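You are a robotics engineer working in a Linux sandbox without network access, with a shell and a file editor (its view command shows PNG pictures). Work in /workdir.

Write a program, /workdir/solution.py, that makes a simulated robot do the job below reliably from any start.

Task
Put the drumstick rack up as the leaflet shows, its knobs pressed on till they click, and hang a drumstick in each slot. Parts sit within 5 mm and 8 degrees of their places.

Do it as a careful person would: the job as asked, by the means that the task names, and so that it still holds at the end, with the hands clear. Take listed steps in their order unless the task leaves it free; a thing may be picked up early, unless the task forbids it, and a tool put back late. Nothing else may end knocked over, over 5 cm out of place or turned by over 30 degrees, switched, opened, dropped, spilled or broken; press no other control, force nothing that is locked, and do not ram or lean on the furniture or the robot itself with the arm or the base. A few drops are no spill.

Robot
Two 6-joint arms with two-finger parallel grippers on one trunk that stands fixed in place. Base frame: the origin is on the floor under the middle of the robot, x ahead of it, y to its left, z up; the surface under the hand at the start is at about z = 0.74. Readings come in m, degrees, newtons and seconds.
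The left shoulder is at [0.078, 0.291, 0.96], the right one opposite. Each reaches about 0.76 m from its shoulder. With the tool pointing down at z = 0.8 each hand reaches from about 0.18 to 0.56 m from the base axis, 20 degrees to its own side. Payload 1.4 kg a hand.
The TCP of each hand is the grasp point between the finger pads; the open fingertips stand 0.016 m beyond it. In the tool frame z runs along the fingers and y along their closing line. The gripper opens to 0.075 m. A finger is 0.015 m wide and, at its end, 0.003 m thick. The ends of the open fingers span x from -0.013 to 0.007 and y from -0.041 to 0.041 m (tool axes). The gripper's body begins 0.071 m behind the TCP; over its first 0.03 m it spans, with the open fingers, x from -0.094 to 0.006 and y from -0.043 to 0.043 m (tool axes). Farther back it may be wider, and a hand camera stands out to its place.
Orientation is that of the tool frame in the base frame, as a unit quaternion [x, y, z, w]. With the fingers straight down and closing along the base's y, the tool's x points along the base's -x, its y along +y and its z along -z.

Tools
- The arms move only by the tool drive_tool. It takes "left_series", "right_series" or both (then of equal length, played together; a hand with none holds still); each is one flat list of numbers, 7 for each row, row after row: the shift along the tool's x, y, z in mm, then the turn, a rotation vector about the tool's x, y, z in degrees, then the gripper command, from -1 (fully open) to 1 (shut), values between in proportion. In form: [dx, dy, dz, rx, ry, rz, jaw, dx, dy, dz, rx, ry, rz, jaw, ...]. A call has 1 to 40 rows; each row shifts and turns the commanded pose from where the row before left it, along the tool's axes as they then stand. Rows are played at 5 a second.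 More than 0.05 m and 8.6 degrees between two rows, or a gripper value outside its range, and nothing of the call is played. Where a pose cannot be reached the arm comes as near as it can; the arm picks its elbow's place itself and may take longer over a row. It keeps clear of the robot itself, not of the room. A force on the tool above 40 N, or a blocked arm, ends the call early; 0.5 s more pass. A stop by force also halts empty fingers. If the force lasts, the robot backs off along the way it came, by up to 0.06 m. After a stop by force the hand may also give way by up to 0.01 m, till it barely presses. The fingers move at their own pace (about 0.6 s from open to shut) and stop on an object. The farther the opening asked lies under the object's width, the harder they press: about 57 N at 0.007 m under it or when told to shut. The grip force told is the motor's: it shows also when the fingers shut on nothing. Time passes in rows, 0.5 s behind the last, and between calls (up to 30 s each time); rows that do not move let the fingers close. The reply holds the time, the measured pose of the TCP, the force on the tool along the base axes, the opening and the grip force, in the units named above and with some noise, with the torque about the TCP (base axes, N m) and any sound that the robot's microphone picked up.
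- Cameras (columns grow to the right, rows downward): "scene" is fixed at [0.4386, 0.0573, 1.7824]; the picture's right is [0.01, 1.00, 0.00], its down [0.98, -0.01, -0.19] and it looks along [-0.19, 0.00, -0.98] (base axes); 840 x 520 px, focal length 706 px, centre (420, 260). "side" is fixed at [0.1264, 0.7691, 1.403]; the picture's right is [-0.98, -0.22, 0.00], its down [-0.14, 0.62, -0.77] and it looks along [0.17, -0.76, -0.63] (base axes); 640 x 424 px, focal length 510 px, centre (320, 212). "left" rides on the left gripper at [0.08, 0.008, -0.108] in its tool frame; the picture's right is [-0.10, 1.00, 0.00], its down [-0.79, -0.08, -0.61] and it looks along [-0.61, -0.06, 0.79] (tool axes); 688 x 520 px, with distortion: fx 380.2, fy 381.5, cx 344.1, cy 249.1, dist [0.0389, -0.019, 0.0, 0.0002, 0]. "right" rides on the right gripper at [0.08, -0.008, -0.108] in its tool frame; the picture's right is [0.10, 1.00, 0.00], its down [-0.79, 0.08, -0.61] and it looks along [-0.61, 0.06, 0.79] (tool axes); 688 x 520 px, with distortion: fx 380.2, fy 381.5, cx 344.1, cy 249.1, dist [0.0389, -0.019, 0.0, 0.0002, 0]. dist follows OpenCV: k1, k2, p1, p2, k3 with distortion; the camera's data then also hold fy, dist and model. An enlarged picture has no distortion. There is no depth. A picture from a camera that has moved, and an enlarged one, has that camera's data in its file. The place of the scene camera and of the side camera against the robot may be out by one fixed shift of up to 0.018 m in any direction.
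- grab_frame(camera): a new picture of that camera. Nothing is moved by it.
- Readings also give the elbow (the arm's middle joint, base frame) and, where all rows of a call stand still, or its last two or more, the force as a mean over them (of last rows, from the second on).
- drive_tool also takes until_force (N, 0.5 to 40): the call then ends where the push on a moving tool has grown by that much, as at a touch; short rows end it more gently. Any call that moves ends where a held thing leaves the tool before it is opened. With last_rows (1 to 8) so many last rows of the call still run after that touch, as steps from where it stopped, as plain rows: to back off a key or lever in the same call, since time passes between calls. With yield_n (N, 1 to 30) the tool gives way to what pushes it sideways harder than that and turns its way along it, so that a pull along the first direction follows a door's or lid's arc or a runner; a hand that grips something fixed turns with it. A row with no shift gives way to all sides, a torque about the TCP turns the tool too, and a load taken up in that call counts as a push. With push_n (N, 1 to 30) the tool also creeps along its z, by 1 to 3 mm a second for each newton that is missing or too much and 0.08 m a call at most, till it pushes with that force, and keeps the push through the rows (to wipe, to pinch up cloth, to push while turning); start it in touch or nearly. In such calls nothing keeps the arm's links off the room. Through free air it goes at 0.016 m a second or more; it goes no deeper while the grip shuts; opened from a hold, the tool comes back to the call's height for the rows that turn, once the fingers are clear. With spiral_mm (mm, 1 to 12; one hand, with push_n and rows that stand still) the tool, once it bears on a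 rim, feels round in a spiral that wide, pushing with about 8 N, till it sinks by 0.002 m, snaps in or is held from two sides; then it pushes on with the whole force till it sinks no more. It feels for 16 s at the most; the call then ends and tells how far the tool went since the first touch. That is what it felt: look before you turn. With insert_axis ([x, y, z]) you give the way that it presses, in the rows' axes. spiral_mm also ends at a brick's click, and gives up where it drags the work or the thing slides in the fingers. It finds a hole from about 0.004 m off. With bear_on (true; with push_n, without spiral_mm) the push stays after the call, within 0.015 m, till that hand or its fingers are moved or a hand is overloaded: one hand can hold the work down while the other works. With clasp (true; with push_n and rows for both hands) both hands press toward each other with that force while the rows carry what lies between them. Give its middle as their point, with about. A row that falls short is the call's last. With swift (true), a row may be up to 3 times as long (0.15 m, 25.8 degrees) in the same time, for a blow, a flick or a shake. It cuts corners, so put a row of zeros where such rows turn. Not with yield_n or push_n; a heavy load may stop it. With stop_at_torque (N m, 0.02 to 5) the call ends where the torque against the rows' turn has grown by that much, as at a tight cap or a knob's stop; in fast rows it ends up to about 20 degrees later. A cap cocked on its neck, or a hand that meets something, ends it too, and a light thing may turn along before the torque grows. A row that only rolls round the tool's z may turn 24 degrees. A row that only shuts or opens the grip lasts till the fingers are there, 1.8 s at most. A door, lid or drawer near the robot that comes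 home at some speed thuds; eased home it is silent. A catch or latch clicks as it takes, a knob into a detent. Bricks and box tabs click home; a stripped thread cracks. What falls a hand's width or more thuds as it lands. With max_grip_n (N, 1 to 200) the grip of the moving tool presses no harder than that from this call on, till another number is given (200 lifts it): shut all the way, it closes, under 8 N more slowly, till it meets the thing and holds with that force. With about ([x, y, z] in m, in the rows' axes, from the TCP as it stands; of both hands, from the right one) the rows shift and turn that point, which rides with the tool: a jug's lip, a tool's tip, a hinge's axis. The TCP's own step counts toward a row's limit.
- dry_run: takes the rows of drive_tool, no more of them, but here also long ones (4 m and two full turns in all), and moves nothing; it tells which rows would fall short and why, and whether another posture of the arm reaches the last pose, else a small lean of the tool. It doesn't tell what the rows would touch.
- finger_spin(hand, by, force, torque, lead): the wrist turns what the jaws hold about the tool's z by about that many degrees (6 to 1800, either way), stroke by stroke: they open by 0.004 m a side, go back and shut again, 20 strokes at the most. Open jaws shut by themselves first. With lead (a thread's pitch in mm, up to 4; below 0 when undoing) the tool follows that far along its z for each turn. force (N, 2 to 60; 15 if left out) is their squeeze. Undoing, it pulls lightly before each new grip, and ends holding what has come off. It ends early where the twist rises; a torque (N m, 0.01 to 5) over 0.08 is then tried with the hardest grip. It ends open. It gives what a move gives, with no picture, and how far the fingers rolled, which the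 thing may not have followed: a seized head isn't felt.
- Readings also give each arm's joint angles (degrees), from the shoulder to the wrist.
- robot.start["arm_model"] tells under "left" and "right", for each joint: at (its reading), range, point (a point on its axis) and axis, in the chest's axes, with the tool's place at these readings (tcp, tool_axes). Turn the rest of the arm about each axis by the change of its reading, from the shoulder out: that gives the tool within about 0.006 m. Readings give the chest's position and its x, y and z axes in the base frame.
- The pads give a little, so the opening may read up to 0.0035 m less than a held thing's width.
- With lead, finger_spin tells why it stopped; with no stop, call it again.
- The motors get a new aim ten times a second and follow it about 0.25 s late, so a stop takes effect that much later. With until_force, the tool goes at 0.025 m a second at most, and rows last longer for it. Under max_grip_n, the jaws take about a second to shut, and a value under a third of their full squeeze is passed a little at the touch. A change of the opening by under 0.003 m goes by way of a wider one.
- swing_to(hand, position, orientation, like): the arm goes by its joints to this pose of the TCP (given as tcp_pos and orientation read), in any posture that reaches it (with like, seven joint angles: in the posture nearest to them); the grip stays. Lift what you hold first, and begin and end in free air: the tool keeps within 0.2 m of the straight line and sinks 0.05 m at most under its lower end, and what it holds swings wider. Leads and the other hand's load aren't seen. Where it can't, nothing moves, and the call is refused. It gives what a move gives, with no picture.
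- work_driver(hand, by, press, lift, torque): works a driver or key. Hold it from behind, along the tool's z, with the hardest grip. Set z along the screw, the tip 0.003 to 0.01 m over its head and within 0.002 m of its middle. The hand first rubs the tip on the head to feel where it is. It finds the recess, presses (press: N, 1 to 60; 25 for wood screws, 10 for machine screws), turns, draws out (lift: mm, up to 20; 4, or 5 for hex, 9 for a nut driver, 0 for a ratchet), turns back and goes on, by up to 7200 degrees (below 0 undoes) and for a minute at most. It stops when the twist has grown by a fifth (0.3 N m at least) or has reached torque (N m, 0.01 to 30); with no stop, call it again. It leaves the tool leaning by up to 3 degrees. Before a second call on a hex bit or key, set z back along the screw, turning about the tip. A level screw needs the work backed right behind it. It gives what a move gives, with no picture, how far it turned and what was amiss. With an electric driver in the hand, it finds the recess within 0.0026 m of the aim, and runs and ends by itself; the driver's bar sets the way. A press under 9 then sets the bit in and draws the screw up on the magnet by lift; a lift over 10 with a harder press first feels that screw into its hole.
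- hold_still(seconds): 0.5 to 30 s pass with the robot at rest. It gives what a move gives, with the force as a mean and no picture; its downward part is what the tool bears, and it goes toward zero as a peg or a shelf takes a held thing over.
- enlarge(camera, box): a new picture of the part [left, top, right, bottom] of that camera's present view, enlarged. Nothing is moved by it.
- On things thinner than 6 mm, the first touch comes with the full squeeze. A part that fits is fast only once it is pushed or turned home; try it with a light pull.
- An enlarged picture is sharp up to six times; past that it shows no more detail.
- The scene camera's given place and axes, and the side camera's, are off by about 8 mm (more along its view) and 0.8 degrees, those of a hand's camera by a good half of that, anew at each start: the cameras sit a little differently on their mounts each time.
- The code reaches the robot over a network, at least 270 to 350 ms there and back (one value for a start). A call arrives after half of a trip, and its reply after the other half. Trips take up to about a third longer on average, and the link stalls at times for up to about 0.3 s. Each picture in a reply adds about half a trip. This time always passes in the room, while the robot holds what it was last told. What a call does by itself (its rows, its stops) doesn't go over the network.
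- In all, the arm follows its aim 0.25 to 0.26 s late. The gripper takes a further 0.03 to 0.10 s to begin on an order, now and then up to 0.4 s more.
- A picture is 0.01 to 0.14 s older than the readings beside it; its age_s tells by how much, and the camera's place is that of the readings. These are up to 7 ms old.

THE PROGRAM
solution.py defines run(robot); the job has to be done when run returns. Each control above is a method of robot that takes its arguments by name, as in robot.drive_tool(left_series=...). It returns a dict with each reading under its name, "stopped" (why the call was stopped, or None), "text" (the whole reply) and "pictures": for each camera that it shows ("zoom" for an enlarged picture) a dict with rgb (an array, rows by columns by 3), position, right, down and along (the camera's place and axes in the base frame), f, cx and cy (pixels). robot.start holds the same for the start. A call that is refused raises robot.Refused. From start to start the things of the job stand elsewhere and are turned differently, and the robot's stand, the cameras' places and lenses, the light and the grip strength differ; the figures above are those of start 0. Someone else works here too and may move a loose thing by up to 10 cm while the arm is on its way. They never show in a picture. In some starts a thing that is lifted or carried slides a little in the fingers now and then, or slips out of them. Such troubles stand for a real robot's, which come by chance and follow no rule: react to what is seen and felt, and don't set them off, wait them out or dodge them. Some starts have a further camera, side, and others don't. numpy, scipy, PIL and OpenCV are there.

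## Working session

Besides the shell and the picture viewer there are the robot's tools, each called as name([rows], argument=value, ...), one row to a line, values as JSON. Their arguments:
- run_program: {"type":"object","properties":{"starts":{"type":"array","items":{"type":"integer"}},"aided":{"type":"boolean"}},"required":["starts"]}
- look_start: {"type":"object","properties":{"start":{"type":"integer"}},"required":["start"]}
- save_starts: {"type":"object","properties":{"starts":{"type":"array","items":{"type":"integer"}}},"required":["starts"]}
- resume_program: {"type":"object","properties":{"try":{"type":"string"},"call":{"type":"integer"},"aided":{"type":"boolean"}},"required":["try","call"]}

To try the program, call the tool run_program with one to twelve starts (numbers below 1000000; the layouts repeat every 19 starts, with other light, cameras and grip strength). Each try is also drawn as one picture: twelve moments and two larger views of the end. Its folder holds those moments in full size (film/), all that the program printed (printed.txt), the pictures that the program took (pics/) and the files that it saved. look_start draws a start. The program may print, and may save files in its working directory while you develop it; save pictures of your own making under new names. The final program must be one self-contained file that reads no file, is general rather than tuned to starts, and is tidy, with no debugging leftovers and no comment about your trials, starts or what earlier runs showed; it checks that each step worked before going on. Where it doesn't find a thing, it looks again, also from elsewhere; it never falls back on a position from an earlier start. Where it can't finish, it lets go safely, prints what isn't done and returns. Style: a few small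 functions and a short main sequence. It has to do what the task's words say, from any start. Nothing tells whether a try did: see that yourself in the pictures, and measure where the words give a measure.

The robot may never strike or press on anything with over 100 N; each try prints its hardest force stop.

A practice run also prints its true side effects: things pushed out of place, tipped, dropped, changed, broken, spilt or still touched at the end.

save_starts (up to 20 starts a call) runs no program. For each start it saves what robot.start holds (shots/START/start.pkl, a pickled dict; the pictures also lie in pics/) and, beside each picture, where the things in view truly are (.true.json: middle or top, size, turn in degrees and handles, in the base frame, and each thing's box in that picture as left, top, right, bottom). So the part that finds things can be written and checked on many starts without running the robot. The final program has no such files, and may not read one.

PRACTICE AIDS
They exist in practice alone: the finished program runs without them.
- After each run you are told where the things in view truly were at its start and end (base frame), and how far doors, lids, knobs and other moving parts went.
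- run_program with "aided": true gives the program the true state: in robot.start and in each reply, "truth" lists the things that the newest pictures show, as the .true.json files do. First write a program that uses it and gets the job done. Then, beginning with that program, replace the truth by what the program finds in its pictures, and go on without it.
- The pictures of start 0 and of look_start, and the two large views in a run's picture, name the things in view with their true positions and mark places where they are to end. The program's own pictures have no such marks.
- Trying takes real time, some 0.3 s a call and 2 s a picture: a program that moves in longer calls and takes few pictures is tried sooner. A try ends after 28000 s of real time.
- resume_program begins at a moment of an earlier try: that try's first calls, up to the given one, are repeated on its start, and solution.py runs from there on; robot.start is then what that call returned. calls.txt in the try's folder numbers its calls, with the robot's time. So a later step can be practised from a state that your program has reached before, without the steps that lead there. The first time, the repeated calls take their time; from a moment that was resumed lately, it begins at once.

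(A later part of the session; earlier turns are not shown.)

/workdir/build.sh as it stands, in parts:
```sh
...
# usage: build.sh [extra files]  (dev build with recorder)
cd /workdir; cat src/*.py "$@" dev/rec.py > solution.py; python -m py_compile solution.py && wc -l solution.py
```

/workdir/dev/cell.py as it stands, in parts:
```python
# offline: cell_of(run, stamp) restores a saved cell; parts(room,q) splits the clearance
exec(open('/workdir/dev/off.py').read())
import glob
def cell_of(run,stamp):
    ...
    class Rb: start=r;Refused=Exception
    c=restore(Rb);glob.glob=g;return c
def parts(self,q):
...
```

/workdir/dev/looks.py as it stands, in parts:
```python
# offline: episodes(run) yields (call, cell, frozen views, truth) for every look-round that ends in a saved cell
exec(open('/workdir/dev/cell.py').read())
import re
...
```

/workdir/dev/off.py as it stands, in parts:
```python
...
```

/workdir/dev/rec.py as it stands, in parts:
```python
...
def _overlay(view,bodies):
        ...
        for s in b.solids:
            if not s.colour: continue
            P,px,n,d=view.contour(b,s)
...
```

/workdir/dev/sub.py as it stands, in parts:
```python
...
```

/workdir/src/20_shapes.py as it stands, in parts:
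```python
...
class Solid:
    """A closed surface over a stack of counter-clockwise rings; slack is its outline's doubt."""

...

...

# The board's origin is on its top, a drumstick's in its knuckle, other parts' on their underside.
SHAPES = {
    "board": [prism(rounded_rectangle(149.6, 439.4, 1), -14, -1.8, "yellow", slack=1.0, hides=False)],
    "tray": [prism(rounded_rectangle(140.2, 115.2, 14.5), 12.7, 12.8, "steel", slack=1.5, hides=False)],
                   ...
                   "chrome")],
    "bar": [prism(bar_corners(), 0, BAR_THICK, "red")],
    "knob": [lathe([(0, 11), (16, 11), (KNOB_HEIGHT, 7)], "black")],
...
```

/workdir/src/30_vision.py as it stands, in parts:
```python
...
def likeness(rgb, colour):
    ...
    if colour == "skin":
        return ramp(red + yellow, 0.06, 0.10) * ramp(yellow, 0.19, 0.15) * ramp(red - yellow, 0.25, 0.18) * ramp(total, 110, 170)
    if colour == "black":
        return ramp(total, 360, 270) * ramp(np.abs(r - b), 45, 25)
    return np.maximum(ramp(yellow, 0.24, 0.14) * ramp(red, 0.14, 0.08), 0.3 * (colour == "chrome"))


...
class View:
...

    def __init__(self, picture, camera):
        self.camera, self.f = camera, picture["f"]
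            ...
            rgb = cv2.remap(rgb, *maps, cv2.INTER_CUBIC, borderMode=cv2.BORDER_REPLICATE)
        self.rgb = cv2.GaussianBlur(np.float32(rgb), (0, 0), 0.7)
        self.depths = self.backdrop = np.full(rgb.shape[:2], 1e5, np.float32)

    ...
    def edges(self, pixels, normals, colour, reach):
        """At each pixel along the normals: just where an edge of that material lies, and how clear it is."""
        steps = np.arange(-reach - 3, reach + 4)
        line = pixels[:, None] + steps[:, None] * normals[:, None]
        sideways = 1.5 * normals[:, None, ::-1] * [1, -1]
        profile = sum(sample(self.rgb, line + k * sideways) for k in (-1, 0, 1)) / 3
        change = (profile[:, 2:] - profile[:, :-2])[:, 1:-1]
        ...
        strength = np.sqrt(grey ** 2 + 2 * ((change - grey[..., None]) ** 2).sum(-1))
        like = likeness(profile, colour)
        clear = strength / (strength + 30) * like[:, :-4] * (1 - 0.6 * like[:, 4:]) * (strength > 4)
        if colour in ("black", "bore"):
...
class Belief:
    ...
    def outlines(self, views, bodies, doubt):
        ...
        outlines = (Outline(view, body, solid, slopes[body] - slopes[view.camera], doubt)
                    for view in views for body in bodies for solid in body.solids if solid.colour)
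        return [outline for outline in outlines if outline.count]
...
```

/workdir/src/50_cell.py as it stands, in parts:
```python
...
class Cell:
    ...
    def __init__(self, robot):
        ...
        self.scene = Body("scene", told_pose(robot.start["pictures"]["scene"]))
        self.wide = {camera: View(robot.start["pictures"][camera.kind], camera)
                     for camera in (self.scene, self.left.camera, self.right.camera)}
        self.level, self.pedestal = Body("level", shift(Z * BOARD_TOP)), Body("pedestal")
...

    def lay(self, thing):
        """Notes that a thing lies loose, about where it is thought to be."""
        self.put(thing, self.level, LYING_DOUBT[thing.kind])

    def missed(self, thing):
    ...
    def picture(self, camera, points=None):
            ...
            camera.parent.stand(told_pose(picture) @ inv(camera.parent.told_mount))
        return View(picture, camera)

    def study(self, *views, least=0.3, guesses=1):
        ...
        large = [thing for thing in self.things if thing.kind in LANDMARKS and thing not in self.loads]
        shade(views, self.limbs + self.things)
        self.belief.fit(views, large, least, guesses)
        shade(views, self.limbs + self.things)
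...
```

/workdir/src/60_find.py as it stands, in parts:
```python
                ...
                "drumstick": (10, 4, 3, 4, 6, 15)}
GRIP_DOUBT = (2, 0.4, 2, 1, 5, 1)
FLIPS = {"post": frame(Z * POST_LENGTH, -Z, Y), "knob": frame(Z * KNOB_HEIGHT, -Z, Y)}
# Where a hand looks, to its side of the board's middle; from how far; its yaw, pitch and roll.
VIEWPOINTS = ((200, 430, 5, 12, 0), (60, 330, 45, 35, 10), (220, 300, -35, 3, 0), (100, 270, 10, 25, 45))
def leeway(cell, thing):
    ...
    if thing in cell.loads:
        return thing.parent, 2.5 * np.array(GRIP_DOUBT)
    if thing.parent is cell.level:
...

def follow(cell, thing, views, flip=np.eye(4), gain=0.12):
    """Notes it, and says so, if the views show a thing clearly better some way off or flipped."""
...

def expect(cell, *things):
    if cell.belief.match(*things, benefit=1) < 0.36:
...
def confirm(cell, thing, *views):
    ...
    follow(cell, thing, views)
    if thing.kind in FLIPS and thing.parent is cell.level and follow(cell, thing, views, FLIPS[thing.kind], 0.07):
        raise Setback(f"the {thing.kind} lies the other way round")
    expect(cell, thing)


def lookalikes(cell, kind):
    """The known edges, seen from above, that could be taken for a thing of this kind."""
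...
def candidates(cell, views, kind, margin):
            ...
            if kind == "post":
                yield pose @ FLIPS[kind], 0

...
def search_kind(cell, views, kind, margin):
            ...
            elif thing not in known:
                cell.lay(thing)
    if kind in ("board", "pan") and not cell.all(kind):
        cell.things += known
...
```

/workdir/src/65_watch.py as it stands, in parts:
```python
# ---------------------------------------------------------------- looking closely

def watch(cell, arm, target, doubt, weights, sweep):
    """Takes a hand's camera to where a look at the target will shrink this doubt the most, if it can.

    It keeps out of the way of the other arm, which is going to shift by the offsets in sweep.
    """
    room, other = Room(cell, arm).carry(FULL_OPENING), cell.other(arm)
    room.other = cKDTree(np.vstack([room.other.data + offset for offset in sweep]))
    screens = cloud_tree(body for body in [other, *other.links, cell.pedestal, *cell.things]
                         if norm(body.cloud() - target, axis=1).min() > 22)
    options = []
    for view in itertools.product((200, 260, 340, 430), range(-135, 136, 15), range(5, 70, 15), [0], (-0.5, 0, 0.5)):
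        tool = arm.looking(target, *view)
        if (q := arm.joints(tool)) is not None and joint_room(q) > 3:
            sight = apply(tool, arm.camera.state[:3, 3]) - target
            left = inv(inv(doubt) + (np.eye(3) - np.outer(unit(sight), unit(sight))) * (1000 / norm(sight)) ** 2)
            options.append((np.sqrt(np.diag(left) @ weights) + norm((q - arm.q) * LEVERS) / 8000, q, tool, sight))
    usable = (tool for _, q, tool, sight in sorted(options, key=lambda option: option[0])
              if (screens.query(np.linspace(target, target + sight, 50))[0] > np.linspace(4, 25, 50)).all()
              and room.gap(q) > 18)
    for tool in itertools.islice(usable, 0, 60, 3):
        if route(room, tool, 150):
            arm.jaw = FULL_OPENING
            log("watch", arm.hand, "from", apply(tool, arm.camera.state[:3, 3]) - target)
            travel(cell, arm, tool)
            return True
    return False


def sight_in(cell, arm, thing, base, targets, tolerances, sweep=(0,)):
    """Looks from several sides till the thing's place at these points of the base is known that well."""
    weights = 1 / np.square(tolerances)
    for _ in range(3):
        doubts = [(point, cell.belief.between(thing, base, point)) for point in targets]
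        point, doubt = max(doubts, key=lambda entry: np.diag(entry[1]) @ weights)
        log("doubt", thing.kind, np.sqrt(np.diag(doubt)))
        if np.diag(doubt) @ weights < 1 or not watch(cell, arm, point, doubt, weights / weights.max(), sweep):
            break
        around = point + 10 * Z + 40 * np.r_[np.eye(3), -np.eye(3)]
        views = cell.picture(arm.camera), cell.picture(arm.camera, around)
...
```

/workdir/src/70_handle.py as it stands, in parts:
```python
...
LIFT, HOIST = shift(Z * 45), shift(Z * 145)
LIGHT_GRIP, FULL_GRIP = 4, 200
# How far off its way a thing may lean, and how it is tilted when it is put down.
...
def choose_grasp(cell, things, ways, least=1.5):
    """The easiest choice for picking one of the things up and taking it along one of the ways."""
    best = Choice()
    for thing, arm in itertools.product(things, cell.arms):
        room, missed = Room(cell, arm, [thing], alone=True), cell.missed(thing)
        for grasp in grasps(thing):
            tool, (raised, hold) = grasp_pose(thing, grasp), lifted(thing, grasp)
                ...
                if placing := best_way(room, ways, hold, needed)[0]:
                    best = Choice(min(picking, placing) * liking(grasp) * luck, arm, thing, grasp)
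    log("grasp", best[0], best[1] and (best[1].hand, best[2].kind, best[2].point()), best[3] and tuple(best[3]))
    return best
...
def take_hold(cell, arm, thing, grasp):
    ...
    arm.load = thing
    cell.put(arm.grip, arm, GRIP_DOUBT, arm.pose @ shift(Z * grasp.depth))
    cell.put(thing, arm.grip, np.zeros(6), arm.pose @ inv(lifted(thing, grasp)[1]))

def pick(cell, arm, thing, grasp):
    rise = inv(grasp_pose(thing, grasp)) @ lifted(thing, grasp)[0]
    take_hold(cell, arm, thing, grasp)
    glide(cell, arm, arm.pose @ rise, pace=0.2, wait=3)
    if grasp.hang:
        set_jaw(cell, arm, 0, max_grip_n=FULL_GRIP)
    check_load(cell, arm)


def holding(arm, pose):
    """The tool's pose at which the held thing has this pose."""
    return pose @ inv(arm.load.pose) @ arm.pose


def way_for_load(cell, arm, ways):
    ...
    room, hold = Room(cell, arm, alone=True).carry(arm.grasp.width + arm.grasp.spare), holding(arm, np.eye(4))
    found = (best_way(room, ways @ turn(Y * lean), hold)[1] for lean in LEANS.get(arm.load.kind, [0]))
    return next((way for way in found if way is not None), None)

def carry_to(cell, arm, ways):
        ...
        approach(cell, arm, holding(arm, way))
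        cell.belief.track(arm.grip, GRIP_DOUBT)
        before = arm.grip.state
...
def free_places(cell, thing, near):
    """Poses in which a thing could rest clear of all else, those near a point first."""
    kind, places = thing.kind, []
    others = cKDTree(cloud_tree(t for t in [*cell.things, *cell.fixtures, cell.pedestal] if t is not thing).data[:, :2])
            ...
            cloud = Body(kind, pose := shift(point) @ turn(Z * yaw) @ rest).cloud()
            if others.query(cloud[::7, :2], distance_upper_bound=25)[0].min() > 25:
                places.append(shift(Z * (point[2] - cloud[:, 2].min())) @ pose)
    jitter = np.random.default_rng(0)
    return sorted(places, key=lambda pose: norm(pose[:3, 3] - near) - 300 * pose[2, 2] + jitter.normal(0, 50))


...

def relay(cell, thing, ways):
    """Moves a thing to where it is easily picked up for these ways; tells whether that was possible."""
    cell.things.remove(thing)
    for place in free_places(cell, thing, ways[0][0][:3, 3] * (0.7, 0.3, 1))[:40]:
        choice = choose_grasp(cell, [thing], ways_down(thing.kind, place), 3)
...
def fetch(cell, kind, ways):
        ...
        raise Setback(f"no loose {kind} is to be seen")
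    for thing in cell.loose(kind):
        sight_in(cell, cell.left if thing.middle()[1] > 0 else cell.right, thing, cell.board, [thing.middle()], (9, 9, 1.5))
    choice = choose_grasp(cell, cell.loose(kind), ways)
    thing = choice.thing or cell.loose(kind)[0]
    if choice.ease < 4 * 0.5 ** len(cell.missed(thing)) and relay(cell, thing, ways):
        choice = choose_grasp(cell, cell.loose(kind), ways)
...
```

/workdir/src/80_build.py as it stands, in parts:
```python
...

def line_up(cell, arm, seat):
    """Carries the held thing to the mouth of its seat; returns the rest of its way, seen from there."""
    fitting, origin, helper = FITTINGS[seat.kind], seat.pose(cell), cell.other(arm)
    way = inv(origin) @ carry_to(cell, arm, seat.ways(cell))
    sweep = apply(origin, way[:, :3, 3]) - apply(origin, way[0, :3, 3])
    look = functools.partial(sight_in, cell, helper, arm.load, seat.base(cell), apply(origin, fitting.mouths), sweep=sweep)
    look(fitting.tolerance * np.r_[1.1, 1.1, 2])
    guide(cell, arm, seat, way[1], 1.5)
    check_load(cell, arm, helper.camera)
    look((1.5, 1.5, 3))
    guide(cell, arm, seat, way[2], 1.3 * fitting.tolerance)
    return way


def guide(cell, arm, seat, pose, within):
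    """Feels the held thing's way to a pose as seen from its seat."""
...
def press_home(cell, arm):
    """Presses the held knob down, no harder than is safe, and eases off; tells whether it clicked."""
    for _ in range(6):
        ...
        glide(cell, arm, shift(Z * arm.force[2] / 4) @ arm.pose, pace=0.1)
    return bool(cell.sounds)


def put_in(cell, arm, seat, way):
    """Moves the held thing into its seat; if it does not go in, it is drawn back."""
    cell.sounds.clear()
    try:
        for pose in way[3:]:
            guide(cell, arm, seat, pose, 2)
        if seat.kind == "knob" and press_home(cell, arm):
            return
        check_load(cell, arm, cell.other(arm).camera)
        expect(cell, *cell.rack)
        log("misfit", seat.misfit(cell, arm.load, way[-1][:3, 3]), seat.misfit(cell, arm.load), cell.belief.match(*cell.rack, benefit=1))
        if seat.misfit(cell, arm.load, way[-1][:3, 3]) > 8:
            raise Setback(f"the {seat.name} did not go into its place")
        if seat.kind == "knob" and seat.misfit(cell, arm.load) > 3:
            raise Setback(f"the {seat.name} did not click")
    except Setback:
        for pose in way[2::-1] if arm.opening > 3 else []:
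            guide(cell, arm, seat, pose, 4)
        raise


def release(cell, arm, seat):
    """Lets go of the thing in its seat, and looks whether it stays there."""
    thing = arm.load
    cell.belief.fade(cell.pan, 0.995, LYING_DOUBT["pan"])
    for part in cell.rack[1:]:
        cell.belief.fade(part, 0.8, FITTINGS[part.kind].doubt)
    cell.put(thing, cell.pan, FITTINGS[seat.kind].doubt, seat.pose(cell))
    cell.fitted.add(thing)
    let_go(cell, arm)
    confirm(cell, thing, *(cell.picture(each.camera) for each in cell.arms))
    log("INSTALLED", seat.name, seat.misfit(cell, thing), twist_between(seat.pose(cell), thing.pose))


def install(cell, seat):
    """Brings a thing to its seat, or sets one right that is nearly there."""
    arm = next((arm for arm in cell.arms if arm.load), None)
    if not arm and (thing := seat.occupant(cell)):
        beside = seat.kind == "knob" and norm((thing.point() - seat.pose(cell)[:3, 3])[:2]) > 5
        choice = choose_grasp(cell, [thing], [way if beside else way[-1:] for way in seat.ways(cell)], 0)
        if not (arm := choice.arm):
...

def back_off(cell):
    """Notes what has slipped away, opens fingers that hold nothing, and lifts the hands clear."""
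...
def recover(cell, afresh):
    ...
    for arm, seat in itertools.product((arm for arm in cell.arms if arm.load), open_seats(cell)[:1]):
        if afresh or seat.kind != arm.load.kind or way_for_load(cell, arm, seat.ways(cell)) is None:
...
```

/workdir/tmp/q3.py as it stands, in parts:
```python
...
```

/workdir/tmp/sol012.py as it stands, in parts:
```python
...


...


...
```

```bash
cd /workdir; ./build.sh; cat > tmp/f1.py <<'EOF'
import sys;A=sys.argv[1:];__name__='x'
exec(open('/workdir/dev/replay.py').read())
_LOG=open('/dev/null','w');out=[]
def st(c,*views,**k):
    _study(c,*views,**k)
    for a in c.arms:
        v=views[-1]
        if a.load and v.f>500 and v.camera is not a.camera:
            b=Body('x',a.pose);b.solids=a.solids[:2]
            m0=align([v],[b],np.zeros(6));m=align([v],[b],(2,2,2,.5,.5,.5))
            if m>0:
                im=_overlay(v,[b]);_cv2.putText(im,'%d %.2f %.2f %s'%(_N[0],m0,m,twist_between(a.pose,b.pose).round(1)),(4,40),0,.6,(255,0,255),2);out.append(im)
Cell.study=st
for d in A: replay(d,260)
print(len(out));out=out[::max(1,len(out)//12)][:12]
while len(out)%4: out.append(0*out[0])
cv2.imwrite('/workdir/tmp/m.png',cv2.resize(np.vstack([np.hstack(out[i:i+4]) for i in range(0,len(out),4)])[...,::-1],None,fx=.7,fy=.7,interpolation=cv2.INTER_AREA))
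EOF
timeout 500 python tmp/f1.py 016_start16 016_start105
```

```text
1768 solution.py
Setback: something is in the hand's way
Setback: something is in the hand's way
4
```

View /workdir/tmp/m.png

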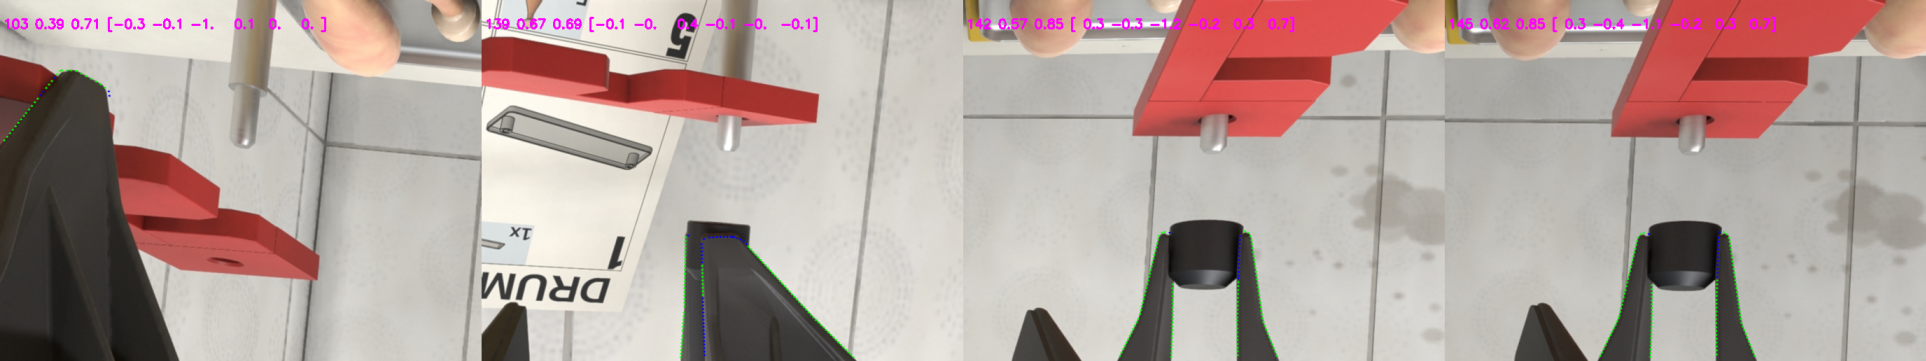

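```bash
cd /workdir; cat > tmp/f2.py <<'EOF'
import sys;__name__='x'
exec(open('/workdir/dev/cell.py').read())
exec(open('/workdir/dev/replay.py').read().replace("exec(open('/workdir/dev/off.py').read())",''))
_LOG=open('/dev/null','w');w=way_for_load
def way_for_load(cell,arm,ways):
    r=w(cell,arm,ways);room, hold = Room(cell, arm, alone=True).carry(arm.grasp.width + arm.grasp.spare), holding(arm, np.eye(4))
    print(_N[0],r is not None,'state',arm.state[:6],'q',arm.q)
    for k,way in enumerate(ways):
        tools = [*way @ hold, withdrawn(way[-1] @ hold)];Q=[arm.joints(t) for t in tools]
        if all(q is not None for q in Q) and k%2==0: print('  ',k*5,min(map(joint_room,Q)).round(1),[parts(room,q) for q in Q[::2]+Q[-1:]])
    if r is None: raise Done
    return r
replay('016_start104',40)
EOF
timeout 500 python tmp/f2.py
```

```text
Setback: something is in the hand's way
```

```bash
cd /workdir; cat >> dev/replay.py <<'EOF'
def settle(cell,arm,*a):
    r=cell.robot._r
    while r.k<len(r.R) and r.R[r.k][2].get('until_force')==14: cell.drive(arm,STILL,until_force=14)
EOF
timeout 500 python tmp/f2.py
```

```text
32 True state [-0.03 -0.05 -0.1   1.31  1.    0.76] q [11.63 43.04 82.43 53.08 88.56 10.74]
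   0 3.8 [{'jr': 2.3}, {'jr': 2.3}, {'thb': -2.7, 'jr': 2.3}, {'jr': 1.3}]
   10 15.5 [{}, {}, {'thb': -3.1}, {}]
   20 20.4 [{}, {}, {'thb': -3.4}, {}]
   30 15.9 [{}, {}, {'thb': -1.7}, {}]
   40 12.8 [{}, {}, {'thb': -2.1}, {}]
   50 11.2 [{}, {}, {'thb': 1.9}, {'jr': 3.7}]
   60 11.2 [{}, {}, {'thb': 1.7}, {'jr': 3.7}]
   70 12.8 [{}, {}, {'thb': 1.2}, {}]
   80 15.9 [{}, {}, {}, {}]
   90 20.2 [{}, {}, {}, {}]
   100 9.0 [{'jr': 4.0}, {'jr': 4.0}, {'jr': 4.0}, {'jr': 3.0}]
```

```bash
cd /workdir; cat > tmp/wb.py <<'EOF'
exec(open('/workdir/dev/off.py').read())
import glob,json
def white(rgb):
    px=rgb.reshape(-1,3);g=px[(px.min(1)>0.6*px.max(1))&(px.max(1)<250)]
    w=np.median(g[g.sum(1)>np.percentile(g.sum(1),70)],axis=0);return w/w.mean()
rows=[]
for d in sorted(glob.glob('/workdir/runs/01[256]*')):
    R=[r for r in load(d.split('/')[-1])[:14] if r[3]]
    for cam in('scene','left'):
        w=white(np.float32(pic(R[0][3],cam)['rgb']))
        r=[r for _,n,k,r in R if k.get('camera')==cam][-1];p=pic(r,cam);v=View(p,Body('c',told_pose(p)))
        B=[t['box'] if 'box' in t else None for t in r['truth'] if 'chicken d' in t['name']]
        P=np.array([t['centre'] for t in r['truth'] if 'chicken d' in t['name']])*1000
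        if not len(P): continue
        px=v.project(P)[0];lo,hi=np.int32(np.maximum(px.min(0)-25,0)),np.int32(px.max(0)+25);c=v.rgb[lo[1]:hi[1],lo[0]:hi[0]].reshape(-1,3)
        if len(c)<100: continue
        def ch(c): t=c.sum(-1)+15;return np.c_[(c[:,0]-c[:,1])/t,(c[:,1]-c[:,2])/t]
        x=ch(c/w);sk=(x.sum(1)>.09)&(x[:,1]<.15)&(x[:,0]<.2);st=abs(x.sum(1))<.05
        rows.append(np.r_[np.median(ch(c[sk]),0),np.median(ch(c[st]),0),np.median(x[sk],0),np.median(x[st],0),w,np.median(c[sk].sum(1))/1000])
np.set_printoptions(precision=3);rows=np.array(rows);print('skin(r,y) steel(r,y) | balanced | white');print(np.nanpercentile(rows,[0,10,50,90,100],axis=0));print(np.nanstd(rows,0))
EOF
timeout 500 python tmp/wb.py
```

```text
skin(r,y) steel(r,y) | balanced | white
[[ 0.064  0.035 -0.017 -0.02   0.067  0.034 -0.01  -0.024  0.977  0.987  0.894  0.319]
 [ 0.071  0.04  -0.011 -0.013  0.073  0.036 -0.008 -0.022  0.985  0.992  0.922  0.383]
 [ 0.082  0.05   0.012  0.007  0.076  0.043 -0.004 -0.012  1.016  1.     0.971  0.445]
 [ 0.103  0.064  0.031  0.02   0.079  0.046  0.027  0.013  1.073  1.015  1.007  0.499]
 [ 0.127  0.072  0.055  0.029  0.09   0.047  0.03   0.022  1.114  1.034  1.031  0.581]]
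[0.015 0.009 0.017 0.013 0.004 0.004 0.013 0.014 0.035 0.01  0.035 0.049]
numpy/_core/fromnumeric.py:3860: RuntimeWarning: Mean of empty slice.
  return _methods._mean(a, axis=axis, dtype=dtype,
numpy/_core/_methods.py:136: RuntimeWarning: invalid value encountered in divide
  ret = um.true_divide(
```

```bash
cd /workdir; cp -r src tmp/src_016; cat > tmp/e1.py <<'EOF'
import sys;sys.path.insert(0,'/workdir/dev')
from sub import sub
sub('20',
'''rings; slack is its outline's doubt."""''','''rings; slack is its outline's doubt, if it has one."""''',
'''

# The board's origin''','''

def bar_tiles():
    """The bar in small pieces, by which to tell what it hides."""
    teeth = [(-23, y + 26.5, 17) for y in (-159, *SLOT_Y)] + [(-23, y, 9) for y in (-158.5, 158.5)]
    return [block([(z, x, 23, y - half, y + half) for z in (0, BAR_THICK)], "red", slack=None)
            for x, y, half in teeth + [(9.5, y, 10) for y in SLOT_Y]]


# The board's origin''',
'''BAR_THICK, "red")],''','''BAR_THICK, "red", hides=False), *bar_tiles()],''')
sub('30',
'ramp(red + yellow, 0.06, 0.10)','ramp(red + yellow, 0.04, 0.085)',
'''    return np.maximum(ramp(yellow, 0.24, 0.14) * ramp(red, 0.14, 0.08), 0.3 * (colour == "chrome"))
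''','''    return ramp(yellow, 0.24, 0.14) * ramp(red, 0.14, 0.08)


def colour_cast(rgb):
    """The tint of a picture's bright greys."""
    pixels = np.float32(rgb).reshape(-1, 3)
    greys = pixels[(pixels.min(1) >= 0.6 * pixels.max(1)) & (pixels.max(1) < 250)]
    white = np.median(greys[greys.sum(1) >= np.percentile(greys.sum(1), 70)], axis=0)
    return white / white.mean()
''',
'def __init__(self, picture, camera):','def __init__(self, picture, camera, cast=1):',
'np.float32(rgb), (0, 0), 0.7)','np.float32(rgb) / cast, (0, 0), 0.7)',
'''and how clear it is."""
''','''and how clear it is.

        Skin may lose its colour in the shade, and chrome mirrors other things except on its top.
        """
''',
'''        like = likeness(profile, colour)
''','''        disguised = {"skin": 1, "chrome": ramp(normals @ self.camera.pose[2, :2, None], 0.5, 0.1)}.get(colour, 0)
        like = np.maximum(likeness(profile, colour), np.float32(0.3 * disguised))
''',
'for solid in body.solids if solid.colour)','for solid in body.solids if solid.colour and solid.slack)')
sub('dev/rec.py','if not s.colour: continue','if not (s.colour and s.slack): continue')
sub('50',
'''        self.wide = {camera: View(robot.start["pictures"][camera.kind], camera)
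''','''        self.casts = {name: colour_cast(picture["rgb"]) for name, picture in robot.start["pictures"].items()}
        self.wide = {camera: View(robot.start["pictures"][camera.kind], camera, self.casts[camera.kind])
''',
'return View(picture, camera)','return View(picture, camera, self.casts[camera.kind])',
'''    def lay(self, thing):
        """Notes that a thing lies loose, about where it is thought to be."""
        self.put(thing, self.level, LYING_DOUBT[thing.kind])
''','''    def lay(self, thing, share=1, pose=None):
        """Notes that a thing lies loose, with that share of the usual doubt."""
        self.put(thing, self.level, share * np.array(LYING_DOUBT[thing.kind]), pose)
''',
'''        shade(views, self.limbs + self.things)
        for thing in (thing for''','''        for arm in (arm for arm in self.arms if arm.load):
            self.belief.fit([view for view in views if view.camera is self.other(arm).camera], [arm], 0.45)
        shade(views, self.limbs + self.things)
        for thing in (thing for''')
sub('60',
('GRIP_DOUBT = ','# Where a hand looks'),
'''GRIP_DOUBT = {**dict.fromkeys(FITTINGS, (2, 0.4, 2, 1, 5, 1)), "knob": (1.5, 0.3, 1.5, 0.5, 0.8, 0.5)}
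POST_FLIP = frame(Z * POST_LENGTH, -Z, Y)
''',
'np.array(GRIP_DOUBT)','np.array(GRIP_DOUBT[thing.kind])',
('def follow(','def expect'),
'''def follow(cell, thing, views):
    """Notes it if the views show a thing clearly better some way off."""
    bodies, (mover, doubt) = cell.rack if thing is cell.pan else [thing], leeway(cell, thing)
    shade(views, cell.limbs + [other for other in cell.things if other is not thing])
    before, near, far = mover.state, align(views, bodies, 0 * doubt, mover), align(views, bodies, doubt, mover)
    log("strayed?", thing.kind, round(near, 2), round(far, 2), twist_between(before, mover.state), "YES" * bool(far > max(near + 0.12, 0.5)))
    if far > max(near + 0.12, 0.5):
        cell.belief.track(mover, doubt / 2)
        cell.belief.fit(views, bodies)
    else:
        mover.state = before


''',
('''    if thing.kind in FLIPS and''','    expect(cell, thing)\n\n\ndef lookalikes'),'',
'pose @ FLIPS[kind]','pose @ POST_FLIP',
'''                cell.lay(thing)
''','''                cell.lay(thing, 1 if kind in LANDMARKS else 0.5)
''')
open('/workdir/src/65_watch.py','w').write('''

# ---------------------------------------------------------------- looking closely

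def watch(cell, arm, target, cost, sweep=(0,)):
    """Takes a hand's camera to a clear view of the target, if it can, by the line of sight that costs least.

    It keeps out of the way of the other arm, which is going to shift by the offsets in sweep.
    """
    room, other = Room(cell, arm).carry(FULL_OPENING), cell.other(arm)
    room.other = cKDTree(np.vstack([room.other.data + offset for offset in sweep]))
    screens = cloud_tree(body for body in [other, *other.links, cell.pedestal, *cell.things]
                         if norm(body.cloud() - target, axis=1).min() > 22)
    options = []
    for view in itertools.product((200, 260, 340, 430), range(-135, 136, 15), range(5, 70, 15), [0], (-0.5, 0, 0.5)):
        tool = arm.looking(target, *view)
        if (q := arm.joints(tool)) is not None and joint_room(q) > 3:
            sight = apply(tool, arm.camera.state[:3, 3]) - target
            options.append((cost(sight) + norm((q - arm.q) * LEVERS) / 8000, q, tool, sight))
    usable = (tool for _, q, tool, sight in sorted(options, key=lambda option: option[0])
              if (screens.query(np.linspace(target, target + sight, 50))[0] > np.linspace(4, 25, 50)).all()
              and room.gap(q) > 18)
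    for tool in itertools.islice(usable, 0, 60, 3):
        if route(room, tool, 150):
            arm.jaw = FULL_OPENING
            log("watch", arm.hand, "from", apply(tool, arm.camera.state[:3, 3]) - target)
            travel(cell, arm, tool)
            return True
    return False


def around(points, margin):
    return (np.reshape(points, (-1, 1, 3)) + margin * np.r_[np.eye(3), -np.eye(3)]).reshape(-1, 3)


def doubt_after(doubt, weights, sight):
    """What is left of a doubt about a point after a look along this line of sight."""
    left = inv(inv(doubt) + (np.eye(3) - np.outer(unit(sight), unit(sight))) * (1000 / norm(sight)) ** 2)
    return np.sqrt(np.diag(left) @ weights / weights.max())


def sight_in(cell, arm, seat, tolerances, sweep):
    """Has the other hand look from several sides till the held thing's place over its seat is known that well."""
    helper, weights = cell.other(arm), 1 / np.square(tolerances)
    for _ in range(3):
        doubts = [(point, cell.belief.between(arm.load, seat.base(cell), point))
                  for point in apply(seat.pose(cell), FITTINGS[seat.kind].mouths)]
        point, doubt = max(doubts, key=lambda entry: np.diag(entry[1]) @ weights)
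        log("doubt", seat.kind, np.sqrt(np.diag(doubt)))
        cost = functools.partial(doubt_after, doubt, weights)
        if np.diag(doubt) @ weights < 1 or not watch(cell, helper, point, cost, sweep):
            break
        views = [*map(cell.picture, (arm.camera, helper.camera)), cell.picture(helper.camera, around(point + 10 * Z, 40))]
        confirm(cell, arm.load, *views)
        follow(cell, cell.pan, views)
        expect(cell, *cell.rack)


def lies(thing):
    """The poses that a loose thing could have where it is, each with a handicap."""
    yield thing.pose, 0
    if thing.kind == "post":
        yield thing.pose @ POST_FLIP, 0.01
    for rest, yaws in RESTS["knob"] * (thing.kind == "knob"):
        yield from ((shift(thing.middle() - 10 * Z) @ turn(Z * yaw) @ rest, 0.04) for yaw in yaws)


def examine(cell, thing):
    """Looks closely at a loose thing, from above and from the side, to see just how it lies."""
    arm, slant = cell.left if thing.middle()[1] > 0 else cell.right, 72 if thing.kind == "knob" else 50
    watch(cell, arm, thing.middle(),
          lambda sight: abs(angle(sight, Z) - slant) / 40 + norm(sight) / 1000 + abs(unit(sight) @ thing.axis) / 3)
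    cell.study(cell.picture(arm.camera))
    top, side = (cell.picture(camera, around(thing.cloud(), 20)) for camera in (cell.scene, arm.camera))
    trials = []
    for pose, handicap in lies(thing):
        views = [view.frozen(cell.limbs + [other for other in cell.things if other is not thing]) for view in (top, side)]
        body, belief = Body(thing.kind, pose), Belief()
        belief.track(body, LYING_DOUBT[thing.kind])
        belief.track(views[0].camera, (1.5, 1.5, 0, 0, 0, 0))
        belief.fit(views, [body])
        trials.append((belief.match(body) - handicap, body))
    _, best = max(trials, key=lambda trial: trial[0])
    log("lies", thing.kind, [(round(m, 2), round(angle(b.axis, Z)), round(heading(b.axis))) for m, b in trials[:2] + sorted(trials[2:], key=lambda t: -t[0])[:3]], best.point() - thing.point())
    if norm(best.point() - thing.point()) > 2.5:
        cell.lay(thing, 0.3, best.pose)
    cell.study(top)
    confirm(cell, thing, side)
''')
sub('70','LIGHT_GRIP, FULL_GRIP = 4, 200','LIGHT_GRIP, FULL_GRIP = 5, 200',
'''taking it along one of the ways."""
    best = Choice()''','''taking it along one of the ways.

    It is the better if it leaves the thing room to turn a little in the fingers.
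    """
    best = Choice()''',
'''                    best = Choice(min(picking, placing) * liking(grasp) * luck, arm, thing, grasp)
''','''                    turned = min(best_way(room, ways, hold @ turn(Y * slip))[0] for slip in (-5, 5))
                    score = (min(picking, placing) + min(picking, placing, turned)) / 2 * liking(grasp) * luck
                    best = max(best, Choice(score, arm, thing, grasp), key=lambda choice: choice.ease)
''',
'arm, GRIP_DOUBT, arm.pose','arm, GRIP_DOUBT[thing.kind], arm.pose',
'track(arm.grip, GRIP_DOUBT)','track(arm.grip, GRIP_DOUBT[arm.load.kind])',
('def pick(','def holding'),
'''def pick(cell, arm, thing, grasp):
    """Grips and lifts a thing; one that swings down is gripped firmly as soon as it hangs free."""
    rise, floor = inv(grasp_pose(thing, grasp)) @ lifted(thing, grasp)[0], thing.cloud()[:, 2].min()
    take_hold(cell, arm, thing, grasp)
    raised = arm.pose @ rise
    if grasp.hang:
        lowest = apply(raised @ inv(arm.pose), thing.cloud())[:, 2].min()
        glide(cell, arm, shift(Z * (floor + 5 - lowest)) @ raised, pace=0.2, wait=2)
        set_jaw(cell, arm, 0, max_grip_n=FULL_GRIP)
    glide(cell, arm, raised, pace=0.2, wait=2)
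    check_load(cell, arm)


''',
'''    found = (best_way(room, ways @ turn(Y * lean), hold)[1] for lean in LEANS.get(arm.load.kind, [0]))
''','''    found = (best_way(room, [way @ turn(Y * lean) for way in ways], hold)[1] for lean in LEANS.get(arm.load.kind, [0]))
''',
'''            if others.query(cloud[::7, :2], distance_upper_bound=25)[0].min() > 25:
                places.append(shift(Z * (point[2] - cloud[:, 2].min())) @ pose)
    jitter = np.random.default_rng(0)
    return sorted(places, key=lambda pose: norm(pose[:3, 3] - near) - 300 * pose[2, 2] + jitter.normal(0, 50))
''','''            if (gap := min(others.query(cloud[::7, :2], distance_upper_bound=25)[0].min(), 25)) > 10:
                cost = norm(point - near) - 300 * pose[2, 2] - 20 * gap + jitter.normal(0, 50)
                places.append((cost, shift(Z * (point[2] - cloud[:, 2].min())) @ pose))
    return [pose for _, pose in sorted(places, key=lambda place: place[0])]
''',
'kind, places = thing.kind, []','kind, places, jitter = thing.kind, [], np.random.default_rng(0)',
('''    for thing in cell.loose(kind):
        sight_in''','    if choice.ease < 4'),
'''    thing, *others = cell.loose(kind)
    thing = others and choose_grasp(cell, cell.loose(kind), ways).thing or thing
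    examine(cell, thing)
    choice = choose_grasp(cell, [thing], ways)
''',
'''relay(cell, thing, ways):
        choice = choose_grasp(cell, cell.loose(kind), ways)
''','''relay(cell, thing, ways):
        examine(cell, thing)
        choice = choose_grasp(cell, [thing], ways)
''')
sub('80',
('def line_up','def guide'),
'''def line_up(cell, arm, seat):
    """Carries the held thing to the mouth of its seat; returns its whole way, seen from the seat."""
    tolerance, origin = FITTINGS[seat.kind].tolerance, seat.pose(cell)
    way = inv(origin) @ carry_to(cell, arm, seat.ways(cell))
    sweep = apply(origin, way[:, :3, 3]) - apply(origin, way[0, :3, 3])
    sight_in(cell, arm, seat, tolerance * np.r_[1.1, 1.1, 2], sweep)
    guide(cell, arm, seat, way[1], 1.5)
    check_load(cell, arm, cell.other(arm).camera)
    sight_in(cell, arm, seat, (1.5, 1.5, 3), sweep)
    guide(cell, arm, seat, way[2], 1.3 * tolerance)
    return way


''',
'''no harder than is safe, and eases off; tells whether it clicked."""''','''till it clicks or as hard as is safe, and eases off again."""''',
'''    return bool(cell.sounds)
''','',
('def put_in','def back_off'),
'''def put_in(cell, arm, seat, way):
    """Moves the held thing into its seat; if it does not go in, it is drawn back unless it clicks on."""
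    cell.sounds.clear()
    try:
        for pose in way[3:]:
            guide(cell, arm, seat, pose, 2)
        if seat.kind == "knob":
            return press_home(cell, arm)
        check_load(cell, arm, cell.other(arm).camera)
        expect(cell, cell.pan)
        log("misfit", seat.misfit(cell, arm.load, way[-1][:3, 3]), seat.misfit(cell, arm.load), cell.belief.match(cell.pan, benefit=1))
        if seat.misfit(cell, arm.load, way[-1][:3, 3]) > 8:
            raise Setback(f"the {seat.name} did not go into its place")
    except Setback:
        for pose in way[2::-1]:
            if arm.opening > 3 and not cell.sounds:
                guide(cell, arm, seat, pose, 4)
        if not cell.sounds:
            raise
        guide(cell, arm, seat, way[-1], 3)


def release(cell, arm, seat):
    """Lets go of the thing in its seat, and looks whether it stays there."""
    thing = arm.load
    cell.belief.fade(cell.pan, 0.995, LYING_DOUBT["pan"])
    for part in cell.rack[1:]:
        cell.belief.fade(part, 0.8, FITTINGS[part.kind].doubt)
    cell.put(thing, cell.pan, FITTINGS[seat.kind].doubt, seat.pose(cell))
    let_go(cell, arm)
    if cell.sounds:
        cell.fitted.add(thing)
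    confirm(cell, thing, *(cell.picture(each.camera) for each in cell.arms))
    log("INSTALLED", seat.name, seat.misfit(cell, thing), twist_between(seat.pose(cell), thing.pose))


def set_right(cell, seat, thing):
    """Grips a thing that is nearly in its seat and moves it there; a knob beside its pin is picked up.

    A knob that sits right and makes no sound when it is pressed again has clicked before.
    """
    beside = seat.kind == "knob" and norm((thing.point() - seat.pose(cell)[:3, 3])[:2]) > 5
    _, arm, _, grasp = choose_grasp(cell, [thing], [way if beside else way[-1:] for way in seat.ways(cell)], 0)
    if not arm:
        raise Setback(f"the {seat.name} cannot be set right")
    if beside:
        return pick(cell, arm, thing, grasp)
    take_hold(cell, arm, thing, grasp)
    way = inv(seat.pose(cell)) @ min(seat.ways(cell), key=lambda way: norm(way[-1] - thing.pose))
    way[3:] = way[-1]
    put_in(cell, arm, seat, way)
    release(cell, arm, seat)
    cell.fitted.add(thing)


def install(cell, seat):
    if not cell.loads and seat.occupant(cell):
        set_right(cell, seat, seat.occupant(cell))
    if not seat.occupant(cell):
        arm = next((arm for arm in cell.arms if arm.load), None) or fetch(cell, seat.kind, seat.ways(cell))
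        put_in(cell, arm, seat, line_up(cell, arm, seat))
        release(cell, arm, seat)
    if not seat.done(cell):
        raise Setback(f"the {seat.name} is not home yet")


''',
'if afresh or seat.kind != arm.load.kind or','if afresh or seat.kind != arm.load.kind or seat.occupant(cell) or')
sub('dev/cell.py',"glob.glob=g;return c","glob.glob=g;c.casts={n:colour_cast(pic(R[0][3],n)['rgb']) for n in R[0][3]['pictures']};return c")
EOF
python tmp/e1.py; ./build.sh; grep -h "heard" runs/01[256]*/log.txt | sed 's/.*heard//' | sort | uniq -c
```

```text
1847 solution.py
      1 ': 'pop', 'stops so far': '2, the hardest at 47 N', 'stopped in row 23 (right hand)': 'the force on the tool passed its limit at 45 N (the readings are from after the stop); the commanded pose is now the measured one'}
      2 ': 'pop'}
      1 ': 'pop, pop'}
     21 ': 'snap'}
      3 ': 'thud'}
      2 ': 'thud, thud'}
      1 ': 'thud, thud, thud', 'stops so far': '2, the hardest at 47 N'}
```

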